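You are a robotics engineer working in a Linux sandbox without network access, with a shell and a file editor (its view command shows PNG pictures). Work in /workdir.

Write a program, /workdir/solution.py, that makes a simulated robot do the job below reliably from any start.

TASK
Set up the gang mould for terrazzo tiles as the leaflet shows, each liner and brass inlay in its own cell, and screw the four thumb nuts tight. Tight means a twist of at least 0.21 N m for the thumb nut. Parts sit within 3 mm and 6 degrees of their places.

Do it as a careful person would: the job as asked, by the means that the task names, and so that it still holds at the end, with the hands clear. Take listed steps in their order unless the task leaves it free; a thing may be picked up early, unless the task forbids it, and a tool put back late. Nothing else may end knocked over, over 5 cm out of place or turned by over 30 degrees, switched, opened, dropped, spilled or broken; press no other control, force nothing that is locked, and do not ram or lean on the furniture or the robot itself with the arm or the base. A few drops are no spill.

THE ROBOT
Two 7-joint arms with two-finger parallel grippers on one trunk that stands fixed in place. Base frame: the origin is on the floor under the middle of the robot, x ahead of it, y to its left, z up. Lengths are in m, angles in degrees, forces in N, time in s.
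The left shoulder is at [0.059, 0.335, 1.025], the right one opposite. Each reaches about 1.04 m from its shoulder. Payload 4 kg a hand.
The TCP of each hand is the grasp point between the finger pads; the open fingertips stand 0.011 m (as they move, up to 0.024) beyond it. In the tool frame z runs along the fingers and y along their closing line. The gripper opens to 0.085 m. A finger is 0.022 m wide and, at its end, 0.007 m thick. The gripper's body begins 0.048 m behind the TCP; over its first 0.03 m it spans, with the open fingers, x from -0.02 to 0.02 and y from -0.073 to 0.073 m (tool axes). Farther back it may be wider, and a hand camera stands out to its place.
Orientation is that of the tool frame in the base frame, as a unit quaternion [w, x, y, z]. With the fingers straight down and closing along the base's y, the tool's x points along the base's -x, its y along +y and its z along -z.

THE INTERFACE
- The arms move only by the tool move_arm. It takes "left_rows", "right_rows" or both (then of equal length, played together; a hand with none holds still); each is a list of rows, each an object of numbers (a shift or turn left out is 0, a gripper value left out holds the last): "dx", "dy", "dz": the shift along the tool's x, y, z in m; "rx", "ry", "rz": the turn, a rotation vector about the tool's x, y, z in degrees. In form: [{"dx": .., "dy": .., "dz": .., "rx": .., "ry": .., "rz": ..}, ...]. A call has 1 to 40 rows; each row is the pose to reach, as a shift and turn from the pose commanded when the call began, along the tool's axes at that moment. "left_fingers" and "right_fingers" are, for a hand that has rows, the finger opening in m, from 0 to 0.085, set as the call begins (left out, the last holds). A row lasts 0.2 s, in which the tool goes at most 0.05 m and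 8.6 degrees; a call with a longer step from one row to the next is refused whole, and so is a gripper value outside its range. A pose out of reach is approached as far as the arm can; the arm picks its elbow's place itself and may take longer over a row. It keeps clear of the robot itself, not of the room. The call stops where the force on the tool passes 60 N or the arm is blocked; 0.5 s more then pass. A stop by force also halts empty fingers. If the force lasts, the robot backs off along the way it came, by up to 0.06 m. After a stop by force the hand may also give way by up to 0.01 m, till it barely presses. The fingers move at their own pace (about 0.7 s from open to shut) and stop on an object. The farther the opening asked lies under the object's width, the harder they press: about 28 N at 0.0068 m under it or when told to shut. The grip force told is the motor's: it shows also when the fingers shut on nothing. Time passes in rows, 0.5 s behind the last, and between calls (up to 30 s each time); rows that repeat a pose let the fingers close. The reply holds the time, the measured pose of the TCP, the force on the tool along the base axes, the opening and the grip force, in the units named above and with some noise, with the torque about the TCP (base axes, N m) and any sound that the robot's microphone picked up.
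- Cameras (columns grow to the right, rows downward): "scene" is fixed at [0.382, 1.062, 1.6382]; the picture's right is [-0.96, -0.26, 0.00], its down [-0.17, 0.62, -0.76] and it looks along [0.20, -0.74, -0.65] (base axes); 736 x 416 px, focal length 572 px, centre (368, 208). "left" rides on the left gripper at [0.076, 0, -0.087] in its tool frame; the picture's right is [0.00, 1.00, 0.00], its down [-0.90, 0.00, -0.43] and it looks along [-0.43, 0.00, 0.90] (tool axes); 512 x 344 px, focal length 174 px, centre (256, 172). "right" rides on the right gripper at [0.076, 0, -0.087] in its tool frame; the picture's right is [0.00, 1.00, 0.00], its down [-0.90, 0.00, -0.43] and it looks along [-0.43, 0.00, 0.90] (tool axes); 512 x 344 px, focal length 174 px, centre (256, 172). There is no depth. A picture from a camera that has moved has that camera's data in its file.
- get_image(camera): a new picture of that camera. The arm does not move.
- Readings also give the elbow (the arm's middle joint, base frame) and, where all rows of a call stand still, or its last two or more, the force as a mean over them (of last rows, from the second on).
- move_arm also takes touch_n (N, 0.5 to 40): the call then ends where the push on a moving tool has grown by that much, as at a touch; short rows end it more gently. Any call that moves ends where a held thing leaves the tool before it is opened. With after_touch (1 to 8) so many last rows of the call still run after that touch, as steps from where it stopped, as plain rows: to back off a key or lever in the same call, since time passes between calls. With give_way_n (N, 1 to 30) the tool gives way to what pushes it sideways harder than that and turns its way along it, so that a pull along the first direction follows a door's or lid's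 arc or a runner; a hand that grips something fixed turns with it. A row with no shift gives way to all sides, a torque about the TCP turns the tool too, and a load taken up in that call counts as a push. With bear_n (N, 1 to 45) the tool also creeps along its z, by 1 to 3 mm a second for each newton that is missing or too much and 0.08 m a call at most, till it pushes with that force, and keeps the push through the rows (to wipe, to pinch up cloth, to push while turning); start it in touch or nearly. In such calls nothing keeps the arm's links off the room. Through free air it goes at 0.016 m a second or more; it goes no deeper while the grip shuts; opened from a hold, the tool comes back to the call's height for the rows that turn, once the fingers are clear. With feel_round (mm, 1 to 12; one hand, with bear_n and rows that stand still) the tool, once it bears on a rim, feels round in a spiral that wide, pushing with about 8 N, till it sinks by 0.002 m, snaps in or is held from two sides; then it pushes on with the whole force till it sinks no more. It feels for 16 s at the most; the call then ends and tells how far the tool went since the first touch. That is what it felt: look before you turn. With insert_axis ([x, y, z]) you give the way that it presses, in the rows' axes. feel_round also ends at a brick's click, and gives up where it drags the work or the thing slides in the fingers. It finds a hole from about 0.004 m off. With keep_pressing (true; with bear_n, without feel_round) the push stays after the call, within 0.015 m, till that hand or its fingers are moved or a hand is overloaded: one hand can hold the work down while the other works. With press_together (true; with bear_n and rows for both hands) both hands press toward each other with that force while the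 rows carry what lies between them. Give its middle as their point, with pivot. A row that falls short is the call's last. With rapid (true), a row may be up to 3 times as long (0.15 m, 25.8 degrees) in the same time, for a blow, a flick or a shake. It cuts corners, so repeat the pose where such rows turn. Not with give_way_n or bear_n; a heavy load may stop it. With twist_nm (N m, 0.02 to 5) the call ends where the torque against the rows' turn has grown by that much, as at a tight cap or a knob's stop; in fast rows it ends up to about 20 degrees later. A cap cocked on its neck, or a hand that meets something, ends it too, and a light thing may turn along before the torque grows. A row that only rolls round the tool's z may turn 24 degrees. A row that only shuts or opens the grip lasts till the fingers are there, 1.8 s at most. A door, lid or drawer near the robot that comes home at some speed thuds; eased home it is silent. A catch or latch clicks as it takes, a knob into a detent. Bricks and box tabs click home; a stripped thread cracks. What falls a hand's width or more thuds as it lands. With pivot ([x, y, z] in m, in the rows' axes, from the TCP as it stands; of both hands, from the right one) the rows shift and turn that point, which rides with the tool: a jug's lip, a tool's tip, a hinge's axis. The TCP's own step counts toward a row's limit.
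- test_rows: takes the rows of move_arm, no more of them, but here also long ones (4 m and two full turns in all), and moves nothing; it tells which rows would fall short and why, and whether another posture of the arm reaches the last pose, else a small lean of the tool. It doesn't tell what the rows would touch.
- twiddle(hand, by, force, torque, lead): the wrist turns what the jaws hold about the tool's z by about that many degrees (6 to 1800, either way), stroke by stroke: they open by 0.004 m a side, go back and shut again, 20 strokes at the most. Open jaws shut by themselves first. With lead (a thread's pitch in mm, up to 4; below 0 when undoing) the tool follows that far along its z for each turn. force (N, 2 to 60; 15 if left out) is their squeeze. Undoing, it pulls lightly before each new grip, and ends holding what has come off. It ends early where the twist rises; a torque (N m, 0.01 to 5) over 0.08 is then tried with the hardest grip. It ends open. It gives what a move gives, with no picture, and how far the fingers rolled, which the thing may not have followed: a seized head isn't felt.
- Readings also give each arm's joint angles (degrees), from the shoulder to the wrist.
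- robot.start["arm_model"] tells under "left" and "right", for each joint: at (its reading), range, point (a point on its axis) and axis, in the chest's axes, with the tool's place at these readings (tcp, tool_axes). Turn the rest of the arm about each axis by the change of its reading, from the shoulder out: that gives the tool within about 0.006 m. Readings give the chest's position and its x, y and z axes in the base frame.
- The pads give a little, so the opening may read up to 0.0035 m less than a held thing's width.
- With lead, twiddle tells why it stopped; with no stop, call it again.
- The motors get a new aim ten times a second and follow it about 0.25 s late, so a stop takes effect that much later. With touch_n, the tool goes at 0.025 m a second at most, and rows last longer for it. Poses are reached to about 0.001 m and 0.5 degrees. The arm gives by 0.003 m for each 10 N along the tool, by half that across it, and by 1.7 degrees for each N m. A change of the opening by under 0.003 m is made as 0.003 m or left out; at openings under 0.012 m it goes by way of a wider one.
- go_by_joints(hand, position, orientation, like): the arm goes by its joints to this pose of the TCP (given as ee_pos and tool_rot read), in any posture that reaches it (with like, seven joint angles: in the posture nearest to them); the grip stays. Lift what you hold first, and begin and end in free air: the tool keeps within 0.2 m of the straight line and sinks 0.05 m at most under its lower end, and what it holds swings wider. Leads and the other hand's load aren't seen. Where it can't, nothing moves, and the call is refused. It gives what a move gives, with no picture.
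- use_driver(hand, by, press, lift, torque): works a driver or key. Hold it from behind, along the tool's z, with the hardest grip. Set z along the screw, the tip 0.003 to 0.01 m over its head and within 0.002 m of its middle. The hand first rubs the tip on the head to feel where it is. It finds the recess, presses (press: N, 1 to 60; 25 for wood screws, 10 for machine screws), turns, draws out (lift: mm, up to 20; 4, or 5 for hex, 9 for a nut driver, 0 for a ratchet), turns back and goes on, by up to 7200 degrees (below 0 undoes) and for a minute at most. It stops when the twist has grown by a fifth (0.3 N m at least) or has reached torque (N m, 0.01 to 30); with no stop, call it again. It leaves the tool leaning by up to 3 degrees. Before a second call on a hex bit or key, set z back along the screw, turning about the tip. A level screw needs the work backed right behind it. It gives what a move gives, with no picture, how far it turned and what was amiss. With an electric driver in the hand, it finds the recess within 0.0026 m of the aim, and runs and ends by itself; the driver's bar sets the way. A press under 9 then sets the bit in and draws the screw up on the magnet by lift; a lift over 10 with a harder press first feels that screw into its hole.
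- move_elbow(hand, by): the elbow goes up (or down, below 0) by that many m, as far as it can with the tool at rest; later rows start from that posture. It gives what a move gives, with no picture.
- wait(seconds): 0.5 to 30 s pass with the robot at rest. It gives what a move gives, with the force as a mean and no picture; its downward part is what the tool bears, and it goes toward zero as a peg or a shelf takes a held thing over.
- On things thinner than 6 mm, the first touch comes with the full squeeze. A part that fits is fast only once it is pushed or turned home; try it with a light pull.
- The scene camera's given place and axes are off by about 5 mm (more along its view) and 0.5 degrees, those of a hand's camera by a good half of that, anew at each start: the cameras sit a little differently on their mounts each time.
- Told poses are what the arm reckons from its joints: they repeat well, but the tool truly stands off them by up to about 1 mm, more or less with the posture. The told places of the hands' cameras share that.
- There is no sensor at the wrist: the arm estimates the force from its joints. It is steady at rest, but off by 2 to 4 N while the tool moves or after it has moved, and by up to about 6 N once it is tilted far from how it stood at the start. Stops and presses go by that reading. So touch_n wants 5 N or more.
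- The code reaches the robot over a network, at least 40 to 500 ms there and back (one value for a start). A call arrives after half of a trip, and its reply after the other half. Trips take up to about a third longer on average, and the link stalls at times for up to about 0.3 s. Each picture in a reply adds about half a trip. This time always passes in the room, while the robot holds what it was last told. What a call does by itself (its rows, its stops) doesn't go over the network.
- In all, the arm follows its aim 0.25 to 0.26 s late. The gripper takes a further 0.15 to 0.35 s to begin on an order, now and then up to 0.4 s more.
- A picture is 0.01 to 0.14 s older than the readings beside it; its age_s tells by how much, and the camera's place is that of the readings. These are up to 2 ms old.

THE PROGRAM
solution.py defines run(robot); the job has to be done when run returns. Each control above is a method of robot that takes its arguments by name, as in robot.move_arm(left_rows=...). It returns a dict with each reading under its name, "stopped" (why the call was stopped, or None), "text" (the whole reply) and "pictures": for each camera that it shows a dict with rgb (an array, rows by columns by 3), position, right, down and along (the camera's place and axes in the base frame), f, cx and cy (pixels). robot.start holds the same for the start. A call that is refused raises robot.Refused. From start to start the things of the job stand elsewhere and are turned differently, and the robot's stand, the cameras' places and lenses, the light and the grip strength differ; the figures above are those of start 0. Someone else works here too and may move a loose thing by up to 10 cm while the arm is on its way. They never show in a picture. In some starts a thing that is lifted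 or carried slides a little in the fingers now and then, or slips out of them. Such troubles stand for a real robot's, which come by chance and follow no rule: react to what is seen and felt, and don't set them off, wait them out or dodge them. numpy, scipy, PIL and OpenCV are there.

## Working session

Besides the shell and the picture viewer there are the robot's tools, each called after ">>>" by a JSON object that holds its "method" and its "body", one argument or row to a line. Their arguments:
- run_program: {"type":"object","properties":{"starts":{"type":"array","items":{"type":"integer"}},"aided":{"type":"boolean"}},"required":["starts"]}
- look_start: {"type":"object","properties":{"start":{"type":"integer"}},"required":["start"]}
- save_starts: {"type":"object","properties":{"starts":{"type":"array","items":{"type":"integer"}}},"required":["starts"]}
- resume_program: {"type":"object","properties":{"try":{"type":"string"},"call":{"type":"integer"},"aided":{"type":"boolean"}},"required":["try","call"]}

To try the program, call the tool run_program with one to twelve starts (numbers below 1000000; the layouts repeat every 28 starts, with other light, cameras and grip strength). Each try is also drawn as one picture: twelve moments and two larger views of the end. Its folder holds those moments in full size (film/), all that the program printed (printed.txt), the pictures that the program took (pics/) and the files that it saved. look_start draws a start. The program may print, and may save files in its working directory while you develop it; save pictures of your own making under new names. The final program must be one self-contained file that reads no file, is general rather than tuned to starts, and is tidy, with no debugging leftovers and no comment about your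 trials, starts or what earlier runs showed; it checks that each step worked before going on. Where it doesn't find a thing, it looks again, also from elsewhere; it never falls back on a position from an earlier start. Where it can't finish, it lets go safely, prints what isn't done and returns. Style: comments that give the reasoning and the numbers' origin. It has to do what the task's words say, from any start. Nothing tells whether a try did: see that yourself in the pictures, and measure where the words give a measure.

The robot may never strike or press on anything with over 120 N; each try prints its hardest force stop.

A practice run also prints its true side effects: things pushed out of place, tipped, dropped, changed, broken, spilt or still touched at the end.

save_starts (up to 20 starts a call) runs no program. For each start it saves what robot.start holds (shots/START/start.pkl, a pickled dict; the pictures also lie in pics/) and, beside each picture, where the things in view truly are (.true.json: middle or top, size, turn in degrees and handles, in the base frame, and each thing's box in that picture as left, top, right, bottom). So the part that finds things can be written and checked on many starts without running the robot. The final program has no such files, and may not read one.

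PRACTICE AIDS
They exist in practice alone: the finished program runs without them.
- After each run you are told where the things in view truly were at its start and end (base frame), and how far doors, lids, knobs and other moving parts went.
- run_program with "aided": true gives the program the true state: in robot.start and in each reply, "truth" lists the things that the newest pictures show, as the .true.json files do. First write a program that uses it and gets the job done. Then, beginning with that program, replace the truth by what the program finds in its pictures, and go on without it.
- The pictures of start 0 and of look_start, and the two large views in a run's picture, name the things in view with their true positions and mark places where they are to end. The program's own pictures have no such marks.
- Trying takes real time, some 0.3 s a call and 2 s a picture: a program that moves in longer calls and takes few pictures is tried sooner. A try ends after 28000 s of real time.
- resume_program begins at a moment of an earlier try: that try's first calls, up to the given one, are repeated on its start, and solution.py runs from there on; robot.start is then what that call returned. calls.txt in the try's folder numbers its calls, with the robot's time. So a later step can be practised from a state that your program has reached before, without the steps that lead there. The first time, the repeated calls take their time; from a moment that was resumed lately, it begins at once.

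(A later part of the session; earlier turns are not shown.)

```bash
cd /workdir && cat src/30_vision.py src/35_find.py
```

```text
# ---------------------------------------------------------------------------
# Pictures, and fitting a model's edges to them
# ---------------------------------------------------------------------------

# Colours are told apart relative to the bench's wood, which takes out the light and
# the camera's cast. Each is a box in (red over blue, green over both, brightness),
# all as logarithms; brass is the wall's colour or the dark inside of an inlay.
COLOURS = {
    "wood": [((-0.2, -0.12, -1.2), (0.4, 0.12, 0.5))],
    "white": [((-0.6, -0.2, 0.18), (-0.16, 0.15, 9))],
    "grey": [((-0.7, -0.2, -1.7), (-0.17, 0.15, 0.15))],
    "dark": [((-0.7, -0.3, -9), (-0.15, 0.2, -0.42)), ((-0.7, -0.3, -9), (0.15, 0.2, -1.2))],
    "blue": [((-9, -0.3, -9), (-0.72, 0.2, 9))],
    "green": [((-9, 0.2, -9), (0.15, 9, 9))],
    "red": [((0.25, -9, -9), (9, -0.3, 9))],
    "yellow": [((0.5, 0.12, -0.6), (9, 9, 9))],
    "brass": [((0.42, -0.2, -9), (9, 9, -0.3)), ((-9, -9, -9), (9, 9, -1.9))],
}


class View:
    """One picture of a hand camera, with what is needed to measure in it."""

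    def __init__(self, picture, lens, opening):
        self.rgb = np.ascontiguousarray(picture["rgb"], np.uint8)
        self.focal = picture["f"]
        self.centre = np.array([picture["cx"], picture["cy"]]) - 0.5  # pixel middles
        axes = np.column_stack([picture["right"], picture["down"], picture["along"]])
        self.told = shift(*picture["position"])
        self.told[:3, :3] = Rotation.from_matrix(axes).as_matrix()
        self.tool = self.told @ inv(CAMERA)   # finer than the rounded quaternion
        self.lens, self.opening = lens, opening
        smooth = cv2.GaussianBlur(self.rgb.astype(np.float32), (0, 0), 0.6)
        self.slopes = np.concatenate([cv2.Sobel(smooth, cv2.CV_32F, i, 1 - i, scale=1 / 8)
                                      for i in (1, 0)], 2).astype(np.float16)
        # The hand's model is coarse, so its picture is grown by three pixels.
        hand = self.outline(hand_shape(opening).in_view, self.tool)
        self.free = cv2.dilate(hand, np.ones((7, 7))) == 0

    @property
    def camera(self):
        return self.told @ self.lens.mount

    @property
    def eye(self):
        return self.camera[:3, 3]

    def project(self, points):
        local = apply(inv(self.camera), points)
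        return self.focal * local[..., :2] / np.maximum(local[..., 2:], 1e-3) + self.centre

    def on_level(self, pixels, z):
        """Where the sight lines through these pixels meet the height z."""
        flat_rays = (np.asarray(pixels, float) - self.centre) / self.focal
        rays = np.concatenate([flat_rays, np.ones_like(flat_rays[..., :1])], -1)
        rays = rays @ self.camera[:3, :3].T
        return self.eye + rays * ((z - self.eye[2]) / np.minimum(rays[..., 2:], -1e-3))

    def pick(self, image, pixels, *layer):
        """The image's values at the nearest pixels; zero at and beyond its border."""
        column, row = np.moveaxis(pixels.round().astype(int), -1, 0)
        height, width = self.free.shape
        inside = (column > 2) & (row > 2) & (column < width - 3) & (row < height - 3)
        return image[(*layer, row * inside, column * inside)] * inside

    def outline(self, solids, pose):
        """A mask of the pixels that these solids cover."""
        mask = np.zeros(self.rgb.shape[:2], np.uint8)
        for solid in solids:
            corners = np.clip(self.project(apply(pose, solid.corners)), -5000, 5000)
            cv2.fillConvexPoly(mask, cv2.convexHull(corners.round().astype(np.int32)), 1)
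        return mask

    def tones(self):
        red, green, blue = cv2.split(np.log(cv2.GaussianBlur(self.rgb, (0, 0), 0.7) + np.float32(8)))
        return cv2.merge([red - blue, green - (red + blue) / 2, (red + green + blue) / 3])

    def masks(self):
        tones = self.tones() - self.lens.wood
        return {name: sum(cv2.inRange(tones, *box) // 255 for box in boxes) > 0
                for name, boxes in COLOURS.items()}

    def ridges(self):
        """For eight directions: how clear an edge runs within about a pixel, from 0 to 255."""
        slopes, layers = self.slopes.astype(np.float32), []
        grid = np.stack(np.meshgrid(*map(np.arange, self.free.shape[::-1])), -1).astype(np.float32)
        normals = polygon(1, 16)[:8].astype(np.float32)
        steep = [np.linalg.norm(slopes[..., :3] * x + slopes[..., 3:] * y, axis=-1) for x, y in normals]
        for i, across in enumerate(steep):
            ahead, behind = (cv2.remap(across, grid + s * normals[i], None, cv2.INTER_LINEAR)
                             for s in (1, -1))
            peak = (across >= np.maximum(ahead, behind)) & (across > 1.5 * steep[i - 4])
            clear = peak * (across > Matches.FAINT) * across / (across + Matches.CLEAR)
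            layers.append(0.5 * cv2.dilate(clear, np.ones((3, 3))) + cv2.blur(clear, (3, 3)))
        return (np.clip(layers, 0, 1) * 255).astype(np.uint8) * self.free

    def hidden(self, points, things):
        """Which points lie off the picture, behind the hand or behind (shape, pose) things."""
        hidden, camera = ~self.pick(self.free, self.project(points)), self.eye
        for shape, pose in things:
            back = inv(pose)
            eye, local = apply(back, camera), apply(back, points)
            rays, ways = unit(local - eye), shape.middles - eye
            near = (ways ** 2).sum(1) - (rays @ ways.T) ** 2 < shape.radii ** 2
            for i in np.flatnonzero(near.any(0)):
                some = near[:, i] & ~hidden
                # Shrunk a little, so that a solid does not hide its own edges.
                hidden[some] = shape.solids[i].hides(eye, local[some], -0.25 * MM)
        return hidden

    def edges_of(self, shape, pose, others=()):
        """The samples of a shape's edges that this picture should show."""
        samples = shape.samples
        sight = unit(apply(inv(pose), self.eye) - samples[:, :3])
        a, b = (samples[:, 6:9] * sight).sum(1), (samples[:, 9:12] * sight).sum(1)
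        samples = samples[np.where(samples[:, 13] > 0, a * b < 0, np.maximum(a, b) > 0.03)]
        return samples[~self.hidden(apply(pose, samples[:, :3]), [(shape, pose), *others])]

    def lay(self, samples, pose):
        """Pixel, normal and length in pixels of edge samples."""
        pixels = self.project(apply(pose, samples[:, :3]))
        ahead = self.project(apply(pose, samples[:, :3] + samples[:, 3:6] * samples[:, 12:13]))
        along = ahead - pixels
        return pixels, unit(along)[:, ::-1] * (1, -1), np.linalg.norm(along, axis=1)

    def contrast(self, pixels, normals):
        """The change of colour per pixel across an edge, and that along it."""
        low = np.clip(pixels.min((0, 1)).astype(int) - 2, 0, np.array(self.free.shape[::-1]) - 4)
        high = np.maximum(pixels.max((0, 1)).astype(int) + 4, low + 4)
        slopes = self.slopes[low[1]:high[1], low[0]:high[0]].astype(np.float32)
        where = (pixels - low).astype(np.float32)
        dx, dy = (cv2.remap(slopes[..., i:i + 3], where, None, cv2.INTER_CUBIC) for i in (0, 3))
        nx, ny = normals[..., :1], normals[..., 1:]
        across = np.linalg.norm(dx * nx + dy * ny, axis=-1)
        along = np.linalg.norm(dx * ny - dy * nx, axis=-1)
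        return across, along


class Lens:
    """What is learnt about one camera: its true pose, seen from its told one, and its cast."""

    def __init__(self):
        self.mount, self.wood = np.eye(4), None

    def learn_wood(self, views):
        """Bare wood is the commonest warm, fairly bright tone in pictures of the bench."""
        tones = np.concatenate([view.tones()[:170:3, 130:380:3].reshape(-1, 3) for view in views])
        warm = (tones[:, 0] > 0.12) & (tones[:, 0] < 0.8) & (np.abs(tones[:, 1]) < 0.15)
        bright = tones[:, 2] > np.percentile(tones[warm, 2], 15)
        self.wood = np.median(tones[warm & bright], 0)


class Matches:
    """The edges that a picture shows near a model's edges, up to three for each sample."""

    STEP = 0.5      # pixels between the points of a profile
    FAINT = 3.0     # grey levels per pixel: about what grain and wood figure give
    CLEAR = 10.0    # an edge of this contrast counts half

    def __init__(self, view, samples, pose, reach):
        self.view, self.samples = view, samples
        self.pixels, self.normals, length = view.lay(samples, pose)
        self.length = np.minimum(length, 3.0)
        offsets = np.arange(-reach - self.STEP, reach + 1.5 * self.STEP, self.STEP)
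        normals = self.normals[:, None]
        across, along = view.contrast(self.pixels[:, None] + normals * offsets[:, None], normals)
        before, here, after = across[:, :-2], across[:, 1:-1], across[:, 2:]
        peak = (here > before) & (here >= after) & (here > self.FAINT)
        peak &= here > 1.5 * along[:, 1:-1]
        where = offsets[1:-1] + self.STEP * 0.5 * (before - after) / np.minimum(
            before - 2 * here + after, -1e-6)
        strength = np.where(peak, here / (here + self.CLEAR), 0.0)
        best = np.argsort(-strength, axis=1)[:, :3]
        self.strength = np.take_along_axis(strength, best, 1)
        self.offset = np.take_along_axis(np.where(peak, where, 0.0), best, 1)

    def errors(self, pose, scale):
        """Points, their misses in pixels, and weights that fade out beyond the scale."""
        points = apply(pose, self.samples[:, :3])
        moved = ((self.view.project(points) - self.pixels) * self.normals).sum(1)
        miss = moved[:, None] - self.offset
        weight = self.strength * np.exp(-0.5 * (miss / scale) ** 2)
        rows, best = np.arange(len(miss)), weight.argmax(1)
        return points, miss[rows, best], weight[rows, best] * self.length

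    def gradient(self, points):
        """How each miss changes as its point moves in the room."""
        local = apply(inv(self.view.camera), points)
        depth = local[:, 2:]
        outward = (self.normals * local[:, :2]).sum(1, keepdims=True) / depth
        return (np.c_[self.normals, -outward] * self.view.focal / depth) @ self.view.camera[:3, :3].T


def lever(points, gradient, frame):
    """Change of the misses with a small step of the points in the given frame."""
    local, pull = apply(inv(frame), points), gradient @ frame[:3, :3]
    return np.c_[pull, np.cross(local, pull)]


def spread(x, y, z, rx, ry, rz):
    """Standard deviations of a pose along and about its own axes, from mm and degrees."""
    return np.array([x * MM, y * MM, z * MM, rx * DEG, ry * DEG, rz * DEG])


# Neighbouring samples of an edge err together, so a pixel of edge tells far less
# than its own scatter suggests; this weighs the picture against what is known.
PIXEL_NOISE = 1.0


class Fit:
    """A pose with the share of the model's visible edge length that the pictures confirm."""

    def __init__(self, pose, support=0.0, length=0.0):
        self.pose, self.support, self.length = pose, support, length


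def fit_shape(shape, start, views, loose, others=(), reaches=(6, 3, 2), axes=np.eye(4)):
    """Fit a pose to the pictures, within the deviations `loose` along the shape's `axes`."""
    pose, matches = start, []
    for reach in reaches:
        seen = [(view, view.edges_of(shape, pose, others)) for view in views]
        matches = [Matches(view, samples, pose, reach) for view, samples in seen if len(samples)]
        for scale in np.array([0.6, 0.45, 0.3, 0.3]) * reach:
            normal = np.diag(loose ** -2.0)
            pull = -to_step(inv(start @ axes) @ pose @ axes) / loose ** 2
            for match in matches:
                points, miss, weight = match.errors(pose, scale)
                rate = lever(points, match.gradient(points), pose @ axes)
                weight = weight / max(PIXEL_NOISE, scale) ** 2
                normal = normal + rate.T @ (rate * weight[:, None])
                pull = pull - rate.T @ (miss * weight)
            pose = pose @ axes @ from_step(np.linalg.solve(normal, pull)) @ inv(axes)
    length = sum(match.length.sum() for match in matches)
    support = sum(match.errors(pose, 0.7)[2].sum() for match in matches)
    return Fit(pose, support / max(length, 1.0), length)


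def fit_mount(views):
    """Find the camera's true place on its mount from where it sees the open finger pads."""
    lens, prior = views[0].lens, spread(1.6, 1.6, 3, 0.2, 0.2, 0.2) ** -2.0   # its usual error
    for reach in (8, 5, 3, 2, 2):
        matches = [Matches(view, pad_edges(view.opening), view.tool, reach) for view in views]
        for scale in np.array([0.6, 0.45, 0.3, 0.3]) * reach:
            normal, pull = np.diag(prior), -prior * to_step(lens.mount)
            for match in matches:
                points, miss, weight = match.errors(match.view.tool, scale)
                rate = -lever(points, match.gradient(points), match.view.camera)
                weight = weight / max(PIXEL_NOISE, scale) ** 2
                normal = normal + rate.T @ (rate * weight[:, None])
                pull = pull - rate.T @ (miss * weight)
            lens.mount = lens.mount @ from_step(np.linalg.solve(normal, pull))


# ---------------------------------------------------------------------------
# Finding parts: colour says where to try, the edges say what lies there and how
# ---------------------------------------------------------------------------

TABLE, FRONT = 0.740, 0.502          # the bench's top and its near edge
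BOARD = TABLE + 9 * MM               # the boards on which the small parts are laid out
LEVELS = (TABLE, BOARD, BOARD + 8 * MM)   # the third is the rack's battens
BENCH = np.array([(0.47, -0.72), (0.95, 0.76)])   # the part of it that the hands can reach
CELL = 2 * MM                        # grid of the colour maps
FOUND = 0.22                         # least merit of a true find


def level_grid(area, z):
    xs, ys = (np.arange(low, high, CELL) for low, high in area.T)
    return np.stack([*np.meshgrid(xs, ys), np.full((len(ys), len(xs)), z)], -1)


def nearness(view, points):
    """Near pictures count most: they are the sharpest and show the least sheen."""
    return ((points - view.eye) ** 2).sum(-1) ** -3


def colour_map(colour, views, area, z):
    """For each place at height z, the share of the pictures that show this colour there."""
    points = level_grid(area, z)
    hits, total = np.zeros((2, *points.shape[:2]), np.float32)
    for view in views:
        pixels = view.project(points)
        weight = view.pick(view.free, pixels) * nearness(view, points)
        hits += weight * view.pick(view.masks[colour], pixels)
        total += weight
    return hits / np.maximum(total, 1.0), points


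def footprint(kind, yaw):
    """A filter that answers 1 to a patch with the kind's outline and nothing around it."""
    half = int(np.hypot(*kind.size[:2]) / 2 / CELL) + 6
    corners = apply(turn(Z, yaw), kind.corners)[:, :2] / CELL + half
    inside = np.zeros((2 * half + 1,) * 2, np.uint8)
    cv2.fillConvexPoly(inside, cv2.convexHull(corners.round().astype(np.int32)), 1)
    ring = cv2.dilate(inside, np.ones((11, 11))) - cv2.dilate(inside, np.ones((3, 3)))
    return (inside / inside.sum() - 0.7 * ring / ring.sum()).astype(np.float32)


def guesses(kind, views, area, count, taken=()):
    """Level poses at which the kind's colour fills its outline, best first."""
    oblong = kind.size[:2].max() > 1.3 * kind.size[:2].min()
    yaws = np.arange(0, 180, max(3.0, 0.6 / kind.size[:2].max())) if oblong else [0.0]
    top = PLATE * MM if kind is BASE else kind.size[2] * (1.0 if kind.size[0] > 0.2 else 0.7)
    levels = [TABLE] if kind is BASE else LEVELS[::2] if kind.size[0] > 0.2 else [BOARD]
    best = None
    for level in levels:
        seen, points = colour_map(kind.colour, views, area, level + top)
        for other, pose in taken:
            local = apply(inv(pose), points)[..., :2]
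            seen[(np.abs(local) < other.size[:2] / 2 + 2 * MM).all(-1)] = 0
        for yaw in yaws:
            score = cv2.filter2D(seen, -1, footprint(kind, yaw), borderType=cv2.BORDER_CONSTANT)
            layer = np.stack([score, np.full_like(score, yaw), np.full_like(score, level)], -1)
            best = layer if best is None else np.where(layer[..., :1] > best[..., :1], layer, best)
    poses = []
    while len(poses) < count and best[..., 0].max() > 0.25:
        at = np.unravel_index(best[..., 0].argmax(), seen.shape)
        poses.append(flat(*points[at][:2], best[at][2], best[at][1]))
        local = apply(inv(poses[-1]), points)[..., :2]
        best[(np.abs(local) < 0.7 * kind.size[:2] + 3 * MM).all(-1), 0] = 0
    return poses


def best_views(kind, pose, views, count):
    """The pictures that show the most of a part's edges."""
    lengths = [view.lay(view.edges_of(kind.shape, pose), pose)[2].sum() for view in views]
    return [views[i] for i in np.argsort(lengths)[::-1][:count] if lengths[i] > 0.2 * max(lengths)]


def merit(kind, fit, views):
    """Edge support, lowered where the part's outline is not filled by its colour."""
    shares = []
    for view in views:
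        covered = (view.outline(kind.shape.solids, fit.pose) > 0) & view.free
        shares.append((view.masks[kind.colour][covered].sum(), covered.sum()))
    hits, total = np.sum(shares, 0)
    return fit.support * min(1.0, 0.2 + hits / max(total, 1))


def attitudes(kind, guess):
    """The ways in which a part may lie at a guessed place: (pose, possible heights)."""
    long = kind.size[0] > 0.1
    if kind.period < 180:
        yaws = np.arange(0, max(kind.period, 1), 10)
    else:
        yaws = [flip + off * (1.5 if long else 4) for flip in range(0, kind.period, 180)
                for off in range(-2, 3)]
    levels = {BASE: [TABLE], DIVIDERS: [BOARD]}.get(kind, LEVELS[::2] if long else LEVELS[:2])
    middle = apply(guess, kind.middle)
    for yaw in yaws:
        level = flat(*middle[:2], 0, yaw_of(guess) + yaw)
        yield level, levels
        # A small part may lean, with its low edge on the bench and its foot on a board's edge.
        if kind.size[0] < 0.07:
            leans = (13,) if kind.size[0] > 0.04 else (19, 32)
            for axis, lean in itertools.product((X, -X, Y, -Y), leans):
                pose = shift(*middle[:2]) @ turn(axis, lean) @ shift(*-kind.middle) @ turn(Z, yaw_of(level))
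                yield raised(pose, -apply(pose, kind.corners)[:, 2].min()), [TABLE]


def sweep(kind, pose, heights, views, others):
    """The best of all small shifts of a pose, by the edges and the colour under the model."""
    steps = np.arange(-9, 10, 1.5) * MM
    offsets = np.array(list(itertools.product(steps, steps, heights)))
    edges, colour, lengths = 0.0, 0.0, 1e-6
    middle = raised(pose, np.mean(heights))
    for view in views:
        samples = view.edges_of(kind.shape, middle, others)
        pixels, normals, length = view.lay(samples, middle)
        if not len(samples):
            continue
        some = np.linspace(0, len(samples) - 1, 150 if kind.size[0] > 0.1 else 70).astype(int)
        layer = np.round(np.arctan2(normals[some, 1], normals[some, 0]) / np.pi * 8).astype(int) % 8
        points = np.r_[apply(pose, samples[some, :3]), apply(pose, kind.body)]
        pixels = view.project(points + offsets[:, None])
        edges += length.sum() * view.pick(view.ridges, pixels[:, :len(some)], layer).mean(1) / 255
        free = view.pick(view.free, pixels[:, len(some):])
        hits = view.pick(view.masks[kind.colour], pixels[:, len(some):]) * free
        colour += length.sum() * hits.sum(1) / np.maximum(free.sum(1), 1)
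        lengths += length.sum()
    score = np.zeros(len(offsets)) + edges / lengths * (0.3 + colour / lengths)
    return score.max(), shift(*offsets[score.argmax()]) @ pose


def leeway(kind, pose, far=3.0):
    """How freely a fit may move a part: one that lies flat stays flat and on its level."""
    tilt = 6 if tilt_of(pose) > 2 else 0.05
    return spread(far, far, 1.5, tilt, tilt, 2 * far if kind.period else 0.01)


def identify(kind, guess, views, others):
    """The best pose of a kind of part near a guessed one, with its merit."""
    views = best_views(kind, guess, views, 3)
    if not views:
        return 0.0, guess
    rough = [sweep(kind, pose, heights, views[:2], others) for pose, heights in attitudes(kind, guess)]
    rough = [pose for _, pose in sorted(rough, key=lambda entry: -entry[0])]
    level = [pose for pose in rough if tilt_of(pose) < 1]
    leaning = [pose for pose in rough if tilt_of(pose) > 1]
    fine = []
    for pose in level[:3] + leaning[:3]:
        fit = fit_shape(kind.shape, pose, views, leeway(kind, pose), others, (3, 2, 1.5))
        # A leaning fit has more freedom to match by chance, so it has to be clearly better.
        doubt = 1.0 if tilt_of(pose) < 1 else 0.93 if tilt_of(fit.pose) > 10 else 0.0
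        fine.append((merit(kind, fit, views) * doubt, fit.pose))
    return max(fine, key=lambda entry: entry[0])


def find_board(kind, load, views):
    """The pose of the board under these points: its rim is a step up in the wood's brightness."""
    reach = kind.size[:2] + 0.02
    points = level_grid(np.array([load.mean(0)[:2] - reach, load.mean(0)[:2] + reach]), BOARD)
    steps, total = np.zeros((2, 2, *points.shape[:2]), np.float32)
    for view in views:
        pixels, tones = view.project(points), view.tones() - view.lens.wood
        wood = view.free & (cv2.inRange(tones, *COLOURS["wood"][0]) > 0)
        bright = view.pick(tones[..., 2], pixels)
        weight = view.pick(wood, pixels) * nearness(view, points)
        for axis in (0, 1):
            both = np.minimum(np.roll(weight, 1, 1 - axis), np.roll(weight, -1, 1 - axis))
            step = np.roll(bright, -1, 1 - axis) - np.roll(bright, 1, 1 - axis)
            steps[axis] += both * np.clip(step, -0.15, 0.15)
            total[axis] += both
    steps /= np.maximum(total, 1.0)
    best = -np.inf, None
    half = int(np.hypot(*kind.size[:2]) / 2 / CELL) + 2
    for yaw in np.arange(-8, 8.1, 0.7):
        corners = apply(turn(Z, yaw), np.c_[rectangle(*kind.size[:2]), np.zeros(4)])[:, :2]
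        score = 0.0
        for i, (axis, sign) in enumerate(((1, 1), (0, -1), (1, -1), (0, 1))):
            line = np.zeros((2 * half + 1,) * 2, np.uint8)
            ends = ((corners[[i, (i + 1) % 4]] / CELL + half) * 16).round().astype(int)
            cv2.line(line, *map(tuple, ends.tolist()), 255, 1, cv2.LINE_AA, 4)
            edge = cv2.filter2D(sign * steps[axis], -1, line / np.float32(line.sum()))
            score = score + np.sqrt(np.maximum(edge, 0))   # four fair edges beat one strong one
        for point in load:
            local = apply(turn(Z, -yaw), point - points)[..., :2]
            score += 0.3 / len(load) * (np.abs(local) < kind.size[:2] / 2 + 0.015).all(-1)
        score[points[..., 0] - kind.size[0] / 2 < FRONT + 0.015] = 0   # not the bench's own edge
        at = np.unravel_index(score.argmax(), score.shape)
        best = max(best, (score[at], flat(*points[at][:2], TABLE, yaw)), key=lambda entry: entry[0])
    return best[1]
```

```bash
cd /workdir && cat src/40_arms.py src/50_plan.py src/55_seats.py
```

```text
# ---------------------------------------------------------------------------
# The arms
# ---------------------------------------------------------------------------

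HANDS = ("left", "right")
SIGN = {"left": 1, "right": -1}          # the right arm is the left one's mirror image
DOWN = turn(Y, 180)                      # fingers down, camera toward the robot
UPPER_ARM, FOREARM, WRIST = 0.4208, 0.3143, 0.3095   # lengths, from the arm model
REACH = 0.731                            # shoulder to wrist, with the elbow still bent by 12 degrees
OPEN = 0.085


def shoulder(hand):
    return np.array([0.06, 0.33 * SIGN[hand], 1.025])


def posture(hand, tools):
    """For tool poses (one or many): shoulder-to-wrist distance and joint angles, elbow up."""
    mirror = np.array([1, SIGN[hand], 1])
    axes = tools[..., :3, :3] * mirror * mirror[:, None]
    way = (tools[..., :3, 3] - WRIST * tools[..., :3, 2] - shoulder(hand)) * mirror
    stretch = np.linalg.norm(way, axis=-1)
    span = np.clip(stretch, 0.2, UPPER_ARM + FOREARM - 1e-4)
    heading = np.arctan2(way[..., 1], way[..., 0])
    lift = np.arccos(way[..., 2] / stretch) - np.arccos(
        (UPPER_ARM ** 2 + span ** 2 - FOREARM ** 2) / (2 * UPPER_ARM * span))
    bend = np.arccos((span ** 2 - UPPER_ARM ** 2 - FOREARM ** 2) / (2 * UPPER_ARM * FOREARM))
    forearm = Rotation.from_euler("ZY", np.stack([heading, lift + bend], -1).reshape(-1, 2))
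    wrist = np.swapaxes(forearm.as_matrix().reshape(axes.shape), -1, -2) @ axes
    joints = [-heading, lift, 0 * lift, bend, np.arctan2(wrist[..., 1, 2], wrist[..., 0, 2]),
              np.arccos(np.clip(wrist[..., 2, 2], -1, 1)), np.arctan2(-wrist[..., 2, 1], wrist[..., 2, 0])]
    return stretch, np.stack(joints, -1) / DEG


def tool_pose(position, twist, lean=np.zeros(3)):
    """Fingers down, leant by a rotation vector and then twisted about the vertical (degrees)."""
    return shift(*position) @ turn(Z, twist) @ turn(lean, 1) @ DOWN


def twist_and_lean(tool):
    twist = yaw_of(tool @ DOWN)
    return twist, to_step(turn(Z, -twist) @ tool @ DOWN)[3:] / DEG


def within_reach(hand, tool):
    """The tool pose, drawn level toward the shoulder as far as its reach demands."""
    way = tool[:3, 3] - WRIST * tool[:3, 2] - shoulder(hand)
    level = np.linalg.norm(way[:2])
    excess = level - np.sqrt(max(REACH ** 2 - way[2] ** 2, 0.01))
    return shift(*(-way[:2] / level * excess)) @ tool if excess > 0 else tool


def path(hand, start, goal, pace=0.04, swing=8.0):
    """Poses from start to goal, at most `pace` m and `swing` degrees apart."""
    (twist, lean), (last_twist, last_lean) = twist_and_lean(start), twist_and_lean(goal)
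    # The last joint cannot go round, so the twist goes the way that this joint has to.
    change = posture(hand, goal)[1] - posture(hand, start)[1]
    wanted = -SIGN[hand] * (change[6] + change[0] + 0.5 * change[4])
    twisting = wanted + wrap(last_twist - twist - wanted)
    if max(apart(start, goal) / np.array([0.1, 15])) < 1:
        twisting = wrap(twisting)
    way, leaning = goal[:3, 3] - start[:3, 3], last_lean - lean
    angle = np.hypot(np.linalg.norm(leaning), twisting)
    for count in itertools.count(int(max(np.linalg.norm(way) / pace, angle / swing)) + 1):
        poses = [within_reach(hand, tool_pose(
            start[:3, 3] + share * way, twist + share * twisting, lean + share * leaning))
            for share in np.arange(1, count + 1) / count]
        steps = np.array([apart(a, b) for a, b in zip([start] + poses, poses)])
        if (steps.max(0) < (0.049, 8.5)).all() or count > 150:   # a row's limits
            return poses


def passable(hand, poses):
    """Whether the wrist can follow these poses: off its stops and never straight."""
    wrist = posture(hand, np.array(poses))[1][:, 4:]
    return (np.abs(wrist) < (150, 115, 168)).all() and wrist[:, 1].min() > 12 and (
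        np.abs(np.diff(wrist, axis=0)) < 35).all()


class Arm:
    """One arm with its gripper and camera."""

    STICK = spread(0.3, 0.3, 0.3, 0.12, 0.12, 0.12)   # how far the tool comes to rest off its aim

    def __init__(self, robot, hand, readings):
        self.robot, self.hand, self.readings = robot, hand, readings
        self.lens = Lens()
        self.resync()

    @property
    def pose(self):
        w, x, y, z = self.readings[self.hand + "_tool_rot"]
        pose = shift(*self.readings[self.hand + "_ee_pos"])
        pose[:3, :3] = Rotation.from_quat([x, y, z, w]).as_matrix()
        return pose

    @property
    def joints(self):
        return np.array(self.readings[self.hand + "_joint angles"])

    @property
    def opening(self):
        return self.readings[self.hand + "_gripper_width"]

    @property
    def force(self):
        mean = self.readings.get(self.hand + "_mean force")
        return np.array(mean or self.readings[self.hand + "_force"])

    def note(self, reply):
        for hand in HANDS:
            self.readings.pop(hand + "_mean force", None)
        self.readings.update(reply)
        return reply["stopped"]

    def resync(self):
        """Take the measured pose for the commanded one, from which rows are counted."""
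        self.aim, self.doubt = self.pose, np.diag(self.STICK ** 2)

    def follow(self, goal):
        """Keep track of the commanded pose over a free move, with a Kalman filter.

        Rows are relative, so a slight error of the aim's turn grows into a shift on a
        long move; and a single reading is off by as much as the joints stick.
        """
        back = inv(goal) @ self.aim
        carry = np.kron(np.eye(2), back[:3, :3])
        carry[:3, 3:] = np.cross(back[:3, 3], back[:3, :3].T).T
        doubt = carry @ self.doubt @ carry.T + np.diag((0.3 * self.STICK) ** 2)
        gain = doubt @ np.linalg.inv(doubt + np.diag(self.STICK ** 2))
        self.aim = goal @ from_step(gain @ to_step(inv(goal) @ self.pose))
        self.doubt = doubt - gain @ doubt

    def rows(self, poses):
        steps = [to_step(inv(self.aim) @ pose) / (1, 1, 1, DEG, DEG, DEG) for pose in poses]
        return [dict(zip(("dx", "dy", "dz", "rx", "ry", "rz"), map(float, step))) for step in steps]

    def play(self, poses, fingers=None, free=True, **options):
        """Go through the poses, one a row; returns why the arm stopped early, if it did."""
        if fingers is not None:
            options[self.hand + "_fingers"] = float(np.clip(fingers, 0.0, OPEN))
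        while poses:
            # A call has 40 rows at most, and a row's rotation must stay under half a turn.
            count = next((i for i, pose in enumerate(poses[:40])
                          if apart(self.aim, pose)[1] > 170), min(len(poses), 40))
            batch, poses = poses[:count], poses[count:]
            options[self.hand + "_rows"] = self.rows(batch)
            stopped = self.note(self.robot.move_arm(**options))
            if stopped or "bear_n" in options or apart(batch[-1], self.pose)[0] > 4 * MM:
                self.resync()
            elif free and not poses:
                self.follow(batch[-1])
            else:
                self.aim = batch[-1]
            if stopped:
                return stopped
        return None

    def move(self, *goals, pace=0.04, **options):
        poses = []
        for goal in goals:
            poses += path(self.hand, poses[-1] if poses else self.aim, goal, pace)
        return self.play(poses + poses[-1:], **options)

    def swing(self, goal):
        """Go by the joints into the elbow-up posture, which leaves the wrist the most play."""
        goal = within_reach(self.hand, goal)
        x, y, z, w = Rotation.from_matrix(goal[:3, :3]).as_quat()
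        try:
            self.note(self.robot.go_by_joints(
                hand=self.hand, position=goal[:3, 3].tolist(), orientation=[w, x, y, z],
                like=posture(self.hand, goal)[1].tolist()))
        except self.robot.Refused:
            return False
        self.resync()
        return True

    def look(self):
        picture = self.robot.get_image(camera=self.hand)["pictures"][self.hand]
        return View(picture, self.lens, self.opening)


# ---------------------------------------------------------------------------
# Planning: which hand takes a part, how, and whether it has to set it down on the way
# ---------------------------------------------------------------------------

class Thing:
    def __init__(self, kind, pose):
        self.kind, self.pose = kind, pose

    @property
    def middle(self):
        return apply(self.pose, self.kind.middle)


class Room:
    """Everything that a hand could run into."""

    # Behind the parts stand the leaflet, which leans back, and a cloth: hands keep out.
    BACK = Shape().lump([(x + lean, y, z) for x in (915, 1400) for y in (-900, 900)
                         for lean, z in ((0, 785), (100, 1100))])

    def __init__(self, things):
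        placed = [(thing.kind.shape, thing.pose) for thing in things] + [(self.BACK, np.eye(4))]
        self.planes, boxes = [], []
        for shape, pose in placed:
            for solid in shape.solids:
                self.planes.append(np.c_[solid.normals, solid.offsets] @ inv(pose))
                corners = apply(pose, solid.corners)
                boxes.append((corners.min(0) - 0.01, corners.max(0) + 0.01))
        self.lows, self.highs = np.swapaxes(boxes, 0, 1)

    def gaps(self, points):
        """How far each point is from the nearest thing, up to 10 mm."""
        shape, points = points.shape[:-1], points.reshape(-1, 3)
        gaps = np.minimum(points[:, 2] - TABLE, 0.01)
        for i in np.flatnonzero(((self.lows < points.max(0)) & (self.highs > points.min(0))).all(1)):
            near = np.flatnonzero(((points > self.lows[i]) & (points < self.highs[i])).all(1))
            planes = self.planes[i]
            gaps[near] = np.minimum(gaps[near], (points[near] @ planes[:, :3].T + planes[:, 3]).max(1))
        return gaps.reshape(shape)


def wire(solid, spacing):
    """Points along a solid's edges and diagonals."""
    ends = solid.corners[ConvexHull(solid.corners).simplices]
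    shares = np.linspace(0, 1, int(2 * solid.radius / spacing) + 2)[:, None, None, None]
    points = (ends * shares + np.roll(ends, 1, 1) * (1 - shares)).reshape(-1, 3)
    points = np.r_[solid.corners, points]
    return points[np.unique((points / spacing).round(), axis=0, return_index=True)[1]]


@functools.cache
def hand_points(opening):
    """Points on the hand at an opening in whole mm, closest on the fingers."""
    points = np.concatenate([wire(solid, solid.radius / 6) for solid in hand_at(opening).solids])
    return points[points[:, 2] > -0.15]


def form_grips(name, width, y, low, high, floors):
    faces = {"round": 12, "square": 2, "hexagon": 3}[name]
    return [(0, y, face * 180 / faces, width, low, high, floors) for face in range(faces)]


def grips_of(kind):
    """Pairs of faces to grip: place, closing direction, width, foot, top, fingertip heights (mm)."""
    if kind is SIDES:
        return [(x, 0, 90, BAR[1], 0, SIDE, (5, 12)) for x in (0, -15, 15, -28, 28)]
    if kind is STRAPS:
        return [(x, 0, 90, BAR[1], 0, STRAP, (0.6,)) for x in (0, -12, 12)]
    if kind is DIVIDERS:
        return [(0, 0, 90, 7.8, 0, 41, (20, 30)), (0, 0, 0, 33, 27.5, 41, (29.5,))]
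    if kind is NUTS:   # each pad on two teeth
        return [(0, 0, angle, 30.4, 2.7, NUT, (3.5,)) for angle in range(15, 180, 30)]
    if kind in INLAYS.values():
        return form_grips(kind.name.split()[0], kind.size[0] / MM, 0, 0, INLAY, (4, 10))
    # A liner. Fingers hardly fit between two of them, so there it is held by its boss.
    colour = kind.colour
    boss = form_grips(FORMS[colour], BOSSES[colour], BOSS_Y, LINER, BOSS, (LINER + 1,)) if colour in FORMS else []
    return [(0, y, 0, 48.3, 0, LINER, (2,)) for y in (12, 0)] + [(0, 0, 90, 68.3, 0, LINER, (2,))] + boss


class Grasps:
    """All ways to hold a kind of part: tool poses in its frame, widths and costs.

    The hand may lean about its closing line, which keeps the pads flat on the part
    and draws the wrist back toward the shoulder; most of the mould is out of reach
    of an upright hand. A lean above zero puts the camera on the upper side.
    """

    def __init__(self, kind):
        pad = np.array(list(itertools.product(np.arange(-10.5, 11), np.arange(0.5, PAD[1]))))
        tools, widths, costs = [], [], []
        for x, y, closing, width, foot, top, floors in grips_of(kind):
            for lean, floor in itertools.product(range(-30, 51, 5), floors):
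                sin, cos = np.sin(lean * DEG), np.cos(lean * DEG)
                tip = floor + PAD[0] / 2 * abs(sin)
                along, up = pad @ (-cos, sin), tip + pad @ (sin, cos)
                touching = (up > foot) & (up < top)
                if touching.sum() < 30:
                    continue
                # The patch in which pad and part touch is centred on the grip's place.
                local = (shift(-along[touching].mean() * MM, 0, tip * MM) @ turn(Y, lean) @ DOWN
                         @ shift(z=-tip_ahead(width * MM)))
                cost = (lean / (25 if lean > 0 else 14)) ** 2 + 100 / touching.sum() + (x / 22) ** 2
                for flip in (-90, 90):
                    tool = flat(x * MM, y * MM, 0, closing + flip) @ local
                    points = apply(tool, hand_points(round(width + 4)))
                    if min(solid.gap(points).min() for solid in kind.shape.solids) > 0.5 * MM:
                        tools.append(tool), widths.append(width * MM), costs.append(cost)
        self.tools, self.widths, self.costs = map(np.array, (tools, widths, costs))


grasps_of = functools.cache(Grasps)


def strain(hand, tools, rise):
    """The cost of tool poses for an arm that must also get `rise` above them; inf if it can't."""
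    stretch, joints = posture(hand, tools)
    stretch = np.maximum(stretch, posture(hand, raised(tools, rise))[0])
    roll, pitch, spin = np.moveaxis(np.abs(joints[..., 4:]), -1, 0)
    able = (stretch < REACH - 0.004) & (roll < 110) & (pitch > 18) & (pitch < 110) & (spin < 160)
    able &= tools[..., 2, 2] < -0.6
    cost = (np.maximum(stretch - 0.70, 0) / 0.03) ** 2 + (np.maximum(spin - 120, 0) / 50) ** 2
    return np.where(able, cost + (np.maximum(35 - pitch, 0) / 20) ** 2, np.inf)


def crowding(room, tool, width, way):
    """The cost of the fingers' nearness to other things, and the play that suits them best."""
    if room.gaps(apply(tool, hand_points(round(width / MM)))).min() < 0.6 * MM:
        return np.inf, 0.0
    best = 0.0, 0.0
    for play in (6 * MM, 4 * MM, 2.5 * MM, 1.6 * MM):   # on each side of the part
        if play <= best[0]:
            break
        points = apply(tool, hand_points(round(min(width + 2 * play, OPEN) / MM)))
        points = points[points[:, 2] < TABLE + 0.15]
        # Heights are better known than places, so the check starts a little way up.
        track = points + np.array([3, 9, 16, 25, 36, 50])[:, None, None] * MM * way
        best = max(best, (min(play, room.gaps(track).min()), play))
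    return ((1.8 * MM / best[0]) ** 2 if best[0] > 0.9 * MM else np.inf), best[1]


def way_in(pose):
    """The direction from which the hand comes to a part: its own upright, if it stands."""
    return pose[:3, 2] if tilt_of(pose) < 50 else Z


class Site:
    """Poses of a part, with the cost of each grasp there (hand by pose by grasp).

    The check for collisions is slow, so it is made only for entries that look best.
    """

    def __init__(self, kind, poses, room, rise=0.03):
        self.grasps, self.poses, self.room = grasps_of(kind), np.array(poses), room
        tools = self.poses[:, None] @ self.grasps.tools
        self.costs = np.array([strain(hand, tools, rise) for hand in HANDS])
        self.plays = {}

    def settled(self, pose, grasp):
        """True if this entry's cost is final already; it is made so otherwise."""
        if (pose, grasp) in self.plays:
            return True
        cost, self.plays[pose, grasp] = crowding(
            self.room, self.tool(pose, grasp), self.grasps.widths[grasp], way_in(self.poses[pose]))
        self.costs[:, pose, grasp] += cost
        return False

    def tool(self, pose, grasp):
        return self.poses[pose] @ self.grasps.tools[grasp]


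class Carry:
    """One planned pick and place."""

    def __init__(self, hand, grasp, source, start, goal, end):
        self.hand, self.grip = HANDS[hand], source.grasps.tools[grasp]
        self.width, self.end, self.target = source.grasps.widths[grasp], end, goal.poses[end]
        self.sound = all([source.settled(start, grasp), goal.settled(end, grasp)])
        self.take_play, self.leave_play = source.plays[start, grasp], goal.plays[end, grasp]
        self.cost = source.costs[hand, start, grasp] + goal.costs[hand, end, grasp] + source.grasps.costs[grasp]
        if self.sound:
            ends = [raised(tool, 0.05) for tool in (source.tool(start, grasp), goal.tool(end, grasp))]
            if not passable(self.hand, path(self.hand, *ends)):
                goal.costs[hand, end, grasp], self.sound = np.inf, False


def cheapest(costs):
    return np.unravel_index(costs.argmin(), costs.shape)


def plan_direct(source, goal, limit=np.inf):
    for _ in range(1500):
        total = source.costs + goal.costs + source.grasps.costs
        hand, end, grasp = cheapest(total)
        if not total.min() < limit:
            break
        carry = Carry(hand, grasp, source, 0, goal, end)
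        if carry.sound:
            return carry
    return None


def plan_relay(source, spots, goal):
    """The first leg of the best way by one of the free spots, and the cost of both legs."""
    for _ in range(500):
        first = source.costs + spots.costs + source.grasps.costs
        second = spots.costs + goal.costs.min(1, keepdims=True) + source.grasps.costs
        total = first.min((0, 2)) + second.min((0, 2))
        spot = total.argmin()
        if not np.isfinite(total[spot]):
            break
        there = Carry(*cheapest(first[:, spot]), source, 0, spots, spot)
        hand, grasp = cheapest(second[:, spot])
        on = Carry(hand, grasp, spots, spot, goal, goal.costs[hand, :, grasp].argmin())
        if there.sound and on.sound:
            return there, total[spot]
    return None, np.inf


def free_spots(kind, room, base):
    """Poses at which a part would stand flat and clear: on the bench, a board or the base."""
    long = kind.size[0] > 0.1
    outline = rectangle(*kind.size[:2]) if long else polygon(np.hypot(*kind.size[:2]) / 2, 4, first=45) * 1.1
    shares = np.linspace(-1, 1, 40 if long else 9)
    patch = np.array([(*(outline.max(0) * (u, v)), 0) for u in shares for v in (-1, -0.5, 0, 0.5, 1)])
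    grid = np.array(list(itertools.product(np.arange(-0.36, 0.37, 0.02), np.arange(-0.18, 0.13, 0.01))))
    spots = []
    for level, yaw in itertools.product((BOARD, TABLE, base[2, 3] + PLATE * MM), (0, 90) if long else (0,)):
        places = apply(levelled(base), np.c_[grid, np.zeros(len(grid))]) * (1, 1, 0) + level * Z
        points = places[:, None] + apply(turn(Z, yaw_of(base) + yaw), patch)
        borne = (room.gaps(points - 3 * MM * Z) < 0).all(1) & (points[..., 0].min(1) > FRONT + 0.02)
        space = room.gaps(points + 12 * MM * Z).min(1) + room.gaps(points + 3 * MM * Z).min(1)
        for i in np.argsort(-space * borne, kind="stable")[:(borne & (space > 10 * MM)).sum()]:
            if all(np.linalg.norm(places[i] - spot[:3, 3]) > 0.05 for spot in spots):
                spots.append(flat(*places[i], yaw_of(base) + yaw))
    spots.sort(key=lambda spot: np.linalg.norm(spot[:2, 3] - base[:2, 3] + (0.05, 0)))
    return [spot @ turn(Z, yaw) for spot in spots[:16] for yaw in range(0, 360, 180 if long else 30)]


def alike(kind, pose):
    """The poses in which a part looks the same as in this one."""
    return [pose @ turn(Z, yaw) for yaw in range(0, 360, kind.period or 15)]


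def plan_carry(thing, targets, rise, room, base):
    """The next carry for a part, whether it ends at a target, and the cost of the whole way."""
    source, goal = Site(thing.kind, [thing.pose], room), Site(thing.kind, targets, room, rise)
    extra = 2.0   # what setting a part down and taking it anew is worth
    direct = plan_direct(source, goal)
    cost = direct.cost if direct else np.inf
    if cost > extra + 3:
        spots = free_spots(thing.kind, room, base)
        relay, both = plan_relay(source, Site(thing.kind, spots, room), goal) if spots else (None, cost)
        if both + extra < cost:
            return relay, False, both + extra
    return direct, True, cost


# ---------------------------------------------------------------------------
# The leaflet: where each part goes, in the order of its steps
# ---------------------------------------------------------------------------

class Seat:
    """A place in the mould. `entry` is how far above it a part first meets what guides it."""

    def __init__(self, name, kind, x, y, z, yaw, entry, on=None):
        self.name, self.kind, self.on = name, kind, on
        self.local, self.entry = flat(x * MM, y * MM, z * MM, yaw), entry * MM
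        self.thing = None   # the part that sits here


def leaflet():
    """The seats, step by step, in the base's frame (an inlay's in its liner's)."""
    lines = {"pin side": STUDS[-1][1], "plain side": STUDS[0][1]}
    liners = {colour: Seat(colour + " liner", LINERS[colour], cell * PITCH, 0, PLATE, 0, PIN_TOP - PLATE)
              for colour, cell in CELLS.items()}
    return [
        [Seat("slotted side, " + name, SIDES, 0, y, PLATE, 180 * (y > 0), STUD_TOP - PLATE)
         for name, y in lines.items()],
        # Green has no boss to hold it by, so it comes first, while it has no neighbours.
        [liners[colour] for colour in ("green", "red", "blue", "yellow")],
        [Seat(kind.name, kind, 0, BOSS_Y, LINER, 0, BOSS - LINER, liners[colour])
         for colour, kind in INLAYS.items()],
        [Seat(f"divider {slot + 3}", DIVIDERS, slot * PITCH, 0, PLATE, 90, SIDE) for slot in range(-2, 3)],
        [Seat("strap, " + name, STRAPS, 0, y, PLATE + SIDE, 0, STUD_TOP - PLATE - SIDE)
         for name, y in lines.items()],
        [Seat(f"thumb nut {i + 1}", NUTS, x, y, PLATE + SIDE + STRAP, 0, STUD_TOP - PLATE - SIDE - STRAP)
         for i, (x, y) in enumerate(STUDS)],
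    ]


def working_place(base, room):
    """Where to slide the base so that the hands reach its far side best.

    It stays within 45 mm and 12 degrees of where it was, and 4 mm off other things.
    """
    rim = np.array([(*point, 0) for point in np.linspace(
        rectangle(*BASE.size[:2]), np.roll(rectangle(*BASE.size[:2]), 1, 0), 30).reshape(-1, 2)])
    rim = np.r_[rim + 5 * MM * Z, rim + PLATE * MM * Z]
    moves = [step for step in itertools.product(range(-44, 1, 2), range(-40, 41, 8), range(-12, 13, 2))
             if np.hypot(*step[:2]) < 45]
    poses = np.array([[shift(x * MM * share, y * MM * share) @ base @ turn(Z, yaw * share)
                       for share in (0.5, 1)] for x, y, yaw in moves])
    points = np.einsum("nsij,pj->nspi", poses[..., :3, :3], rim) + poses[..., None, :3, 3]
    least = min(4 * MM, room.gaps(apply(base, rim)).min())
    poses = poses[room.gaps(points).min((1, 2)) >= least, 1]
    far = np.sign(base[0, 1])
    seats = poses @ flat(0, far * STUDS[-1][1] * MM, PLATE * MM, 0)
    site = Site(SIDES, seats, room, 0.05)
    cost = np.minimum((site.costs + site.grasps.costs).min((0, 2)), 100 + 1000 * seats[:, 0, 3])
    way = np.array([apart(base, pose) for pose in poses])
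    return poses[(cost + (way[:, 0] / 0.08) ** 2 + (way[:, 1] / 20) ** 2).argmin()]
```

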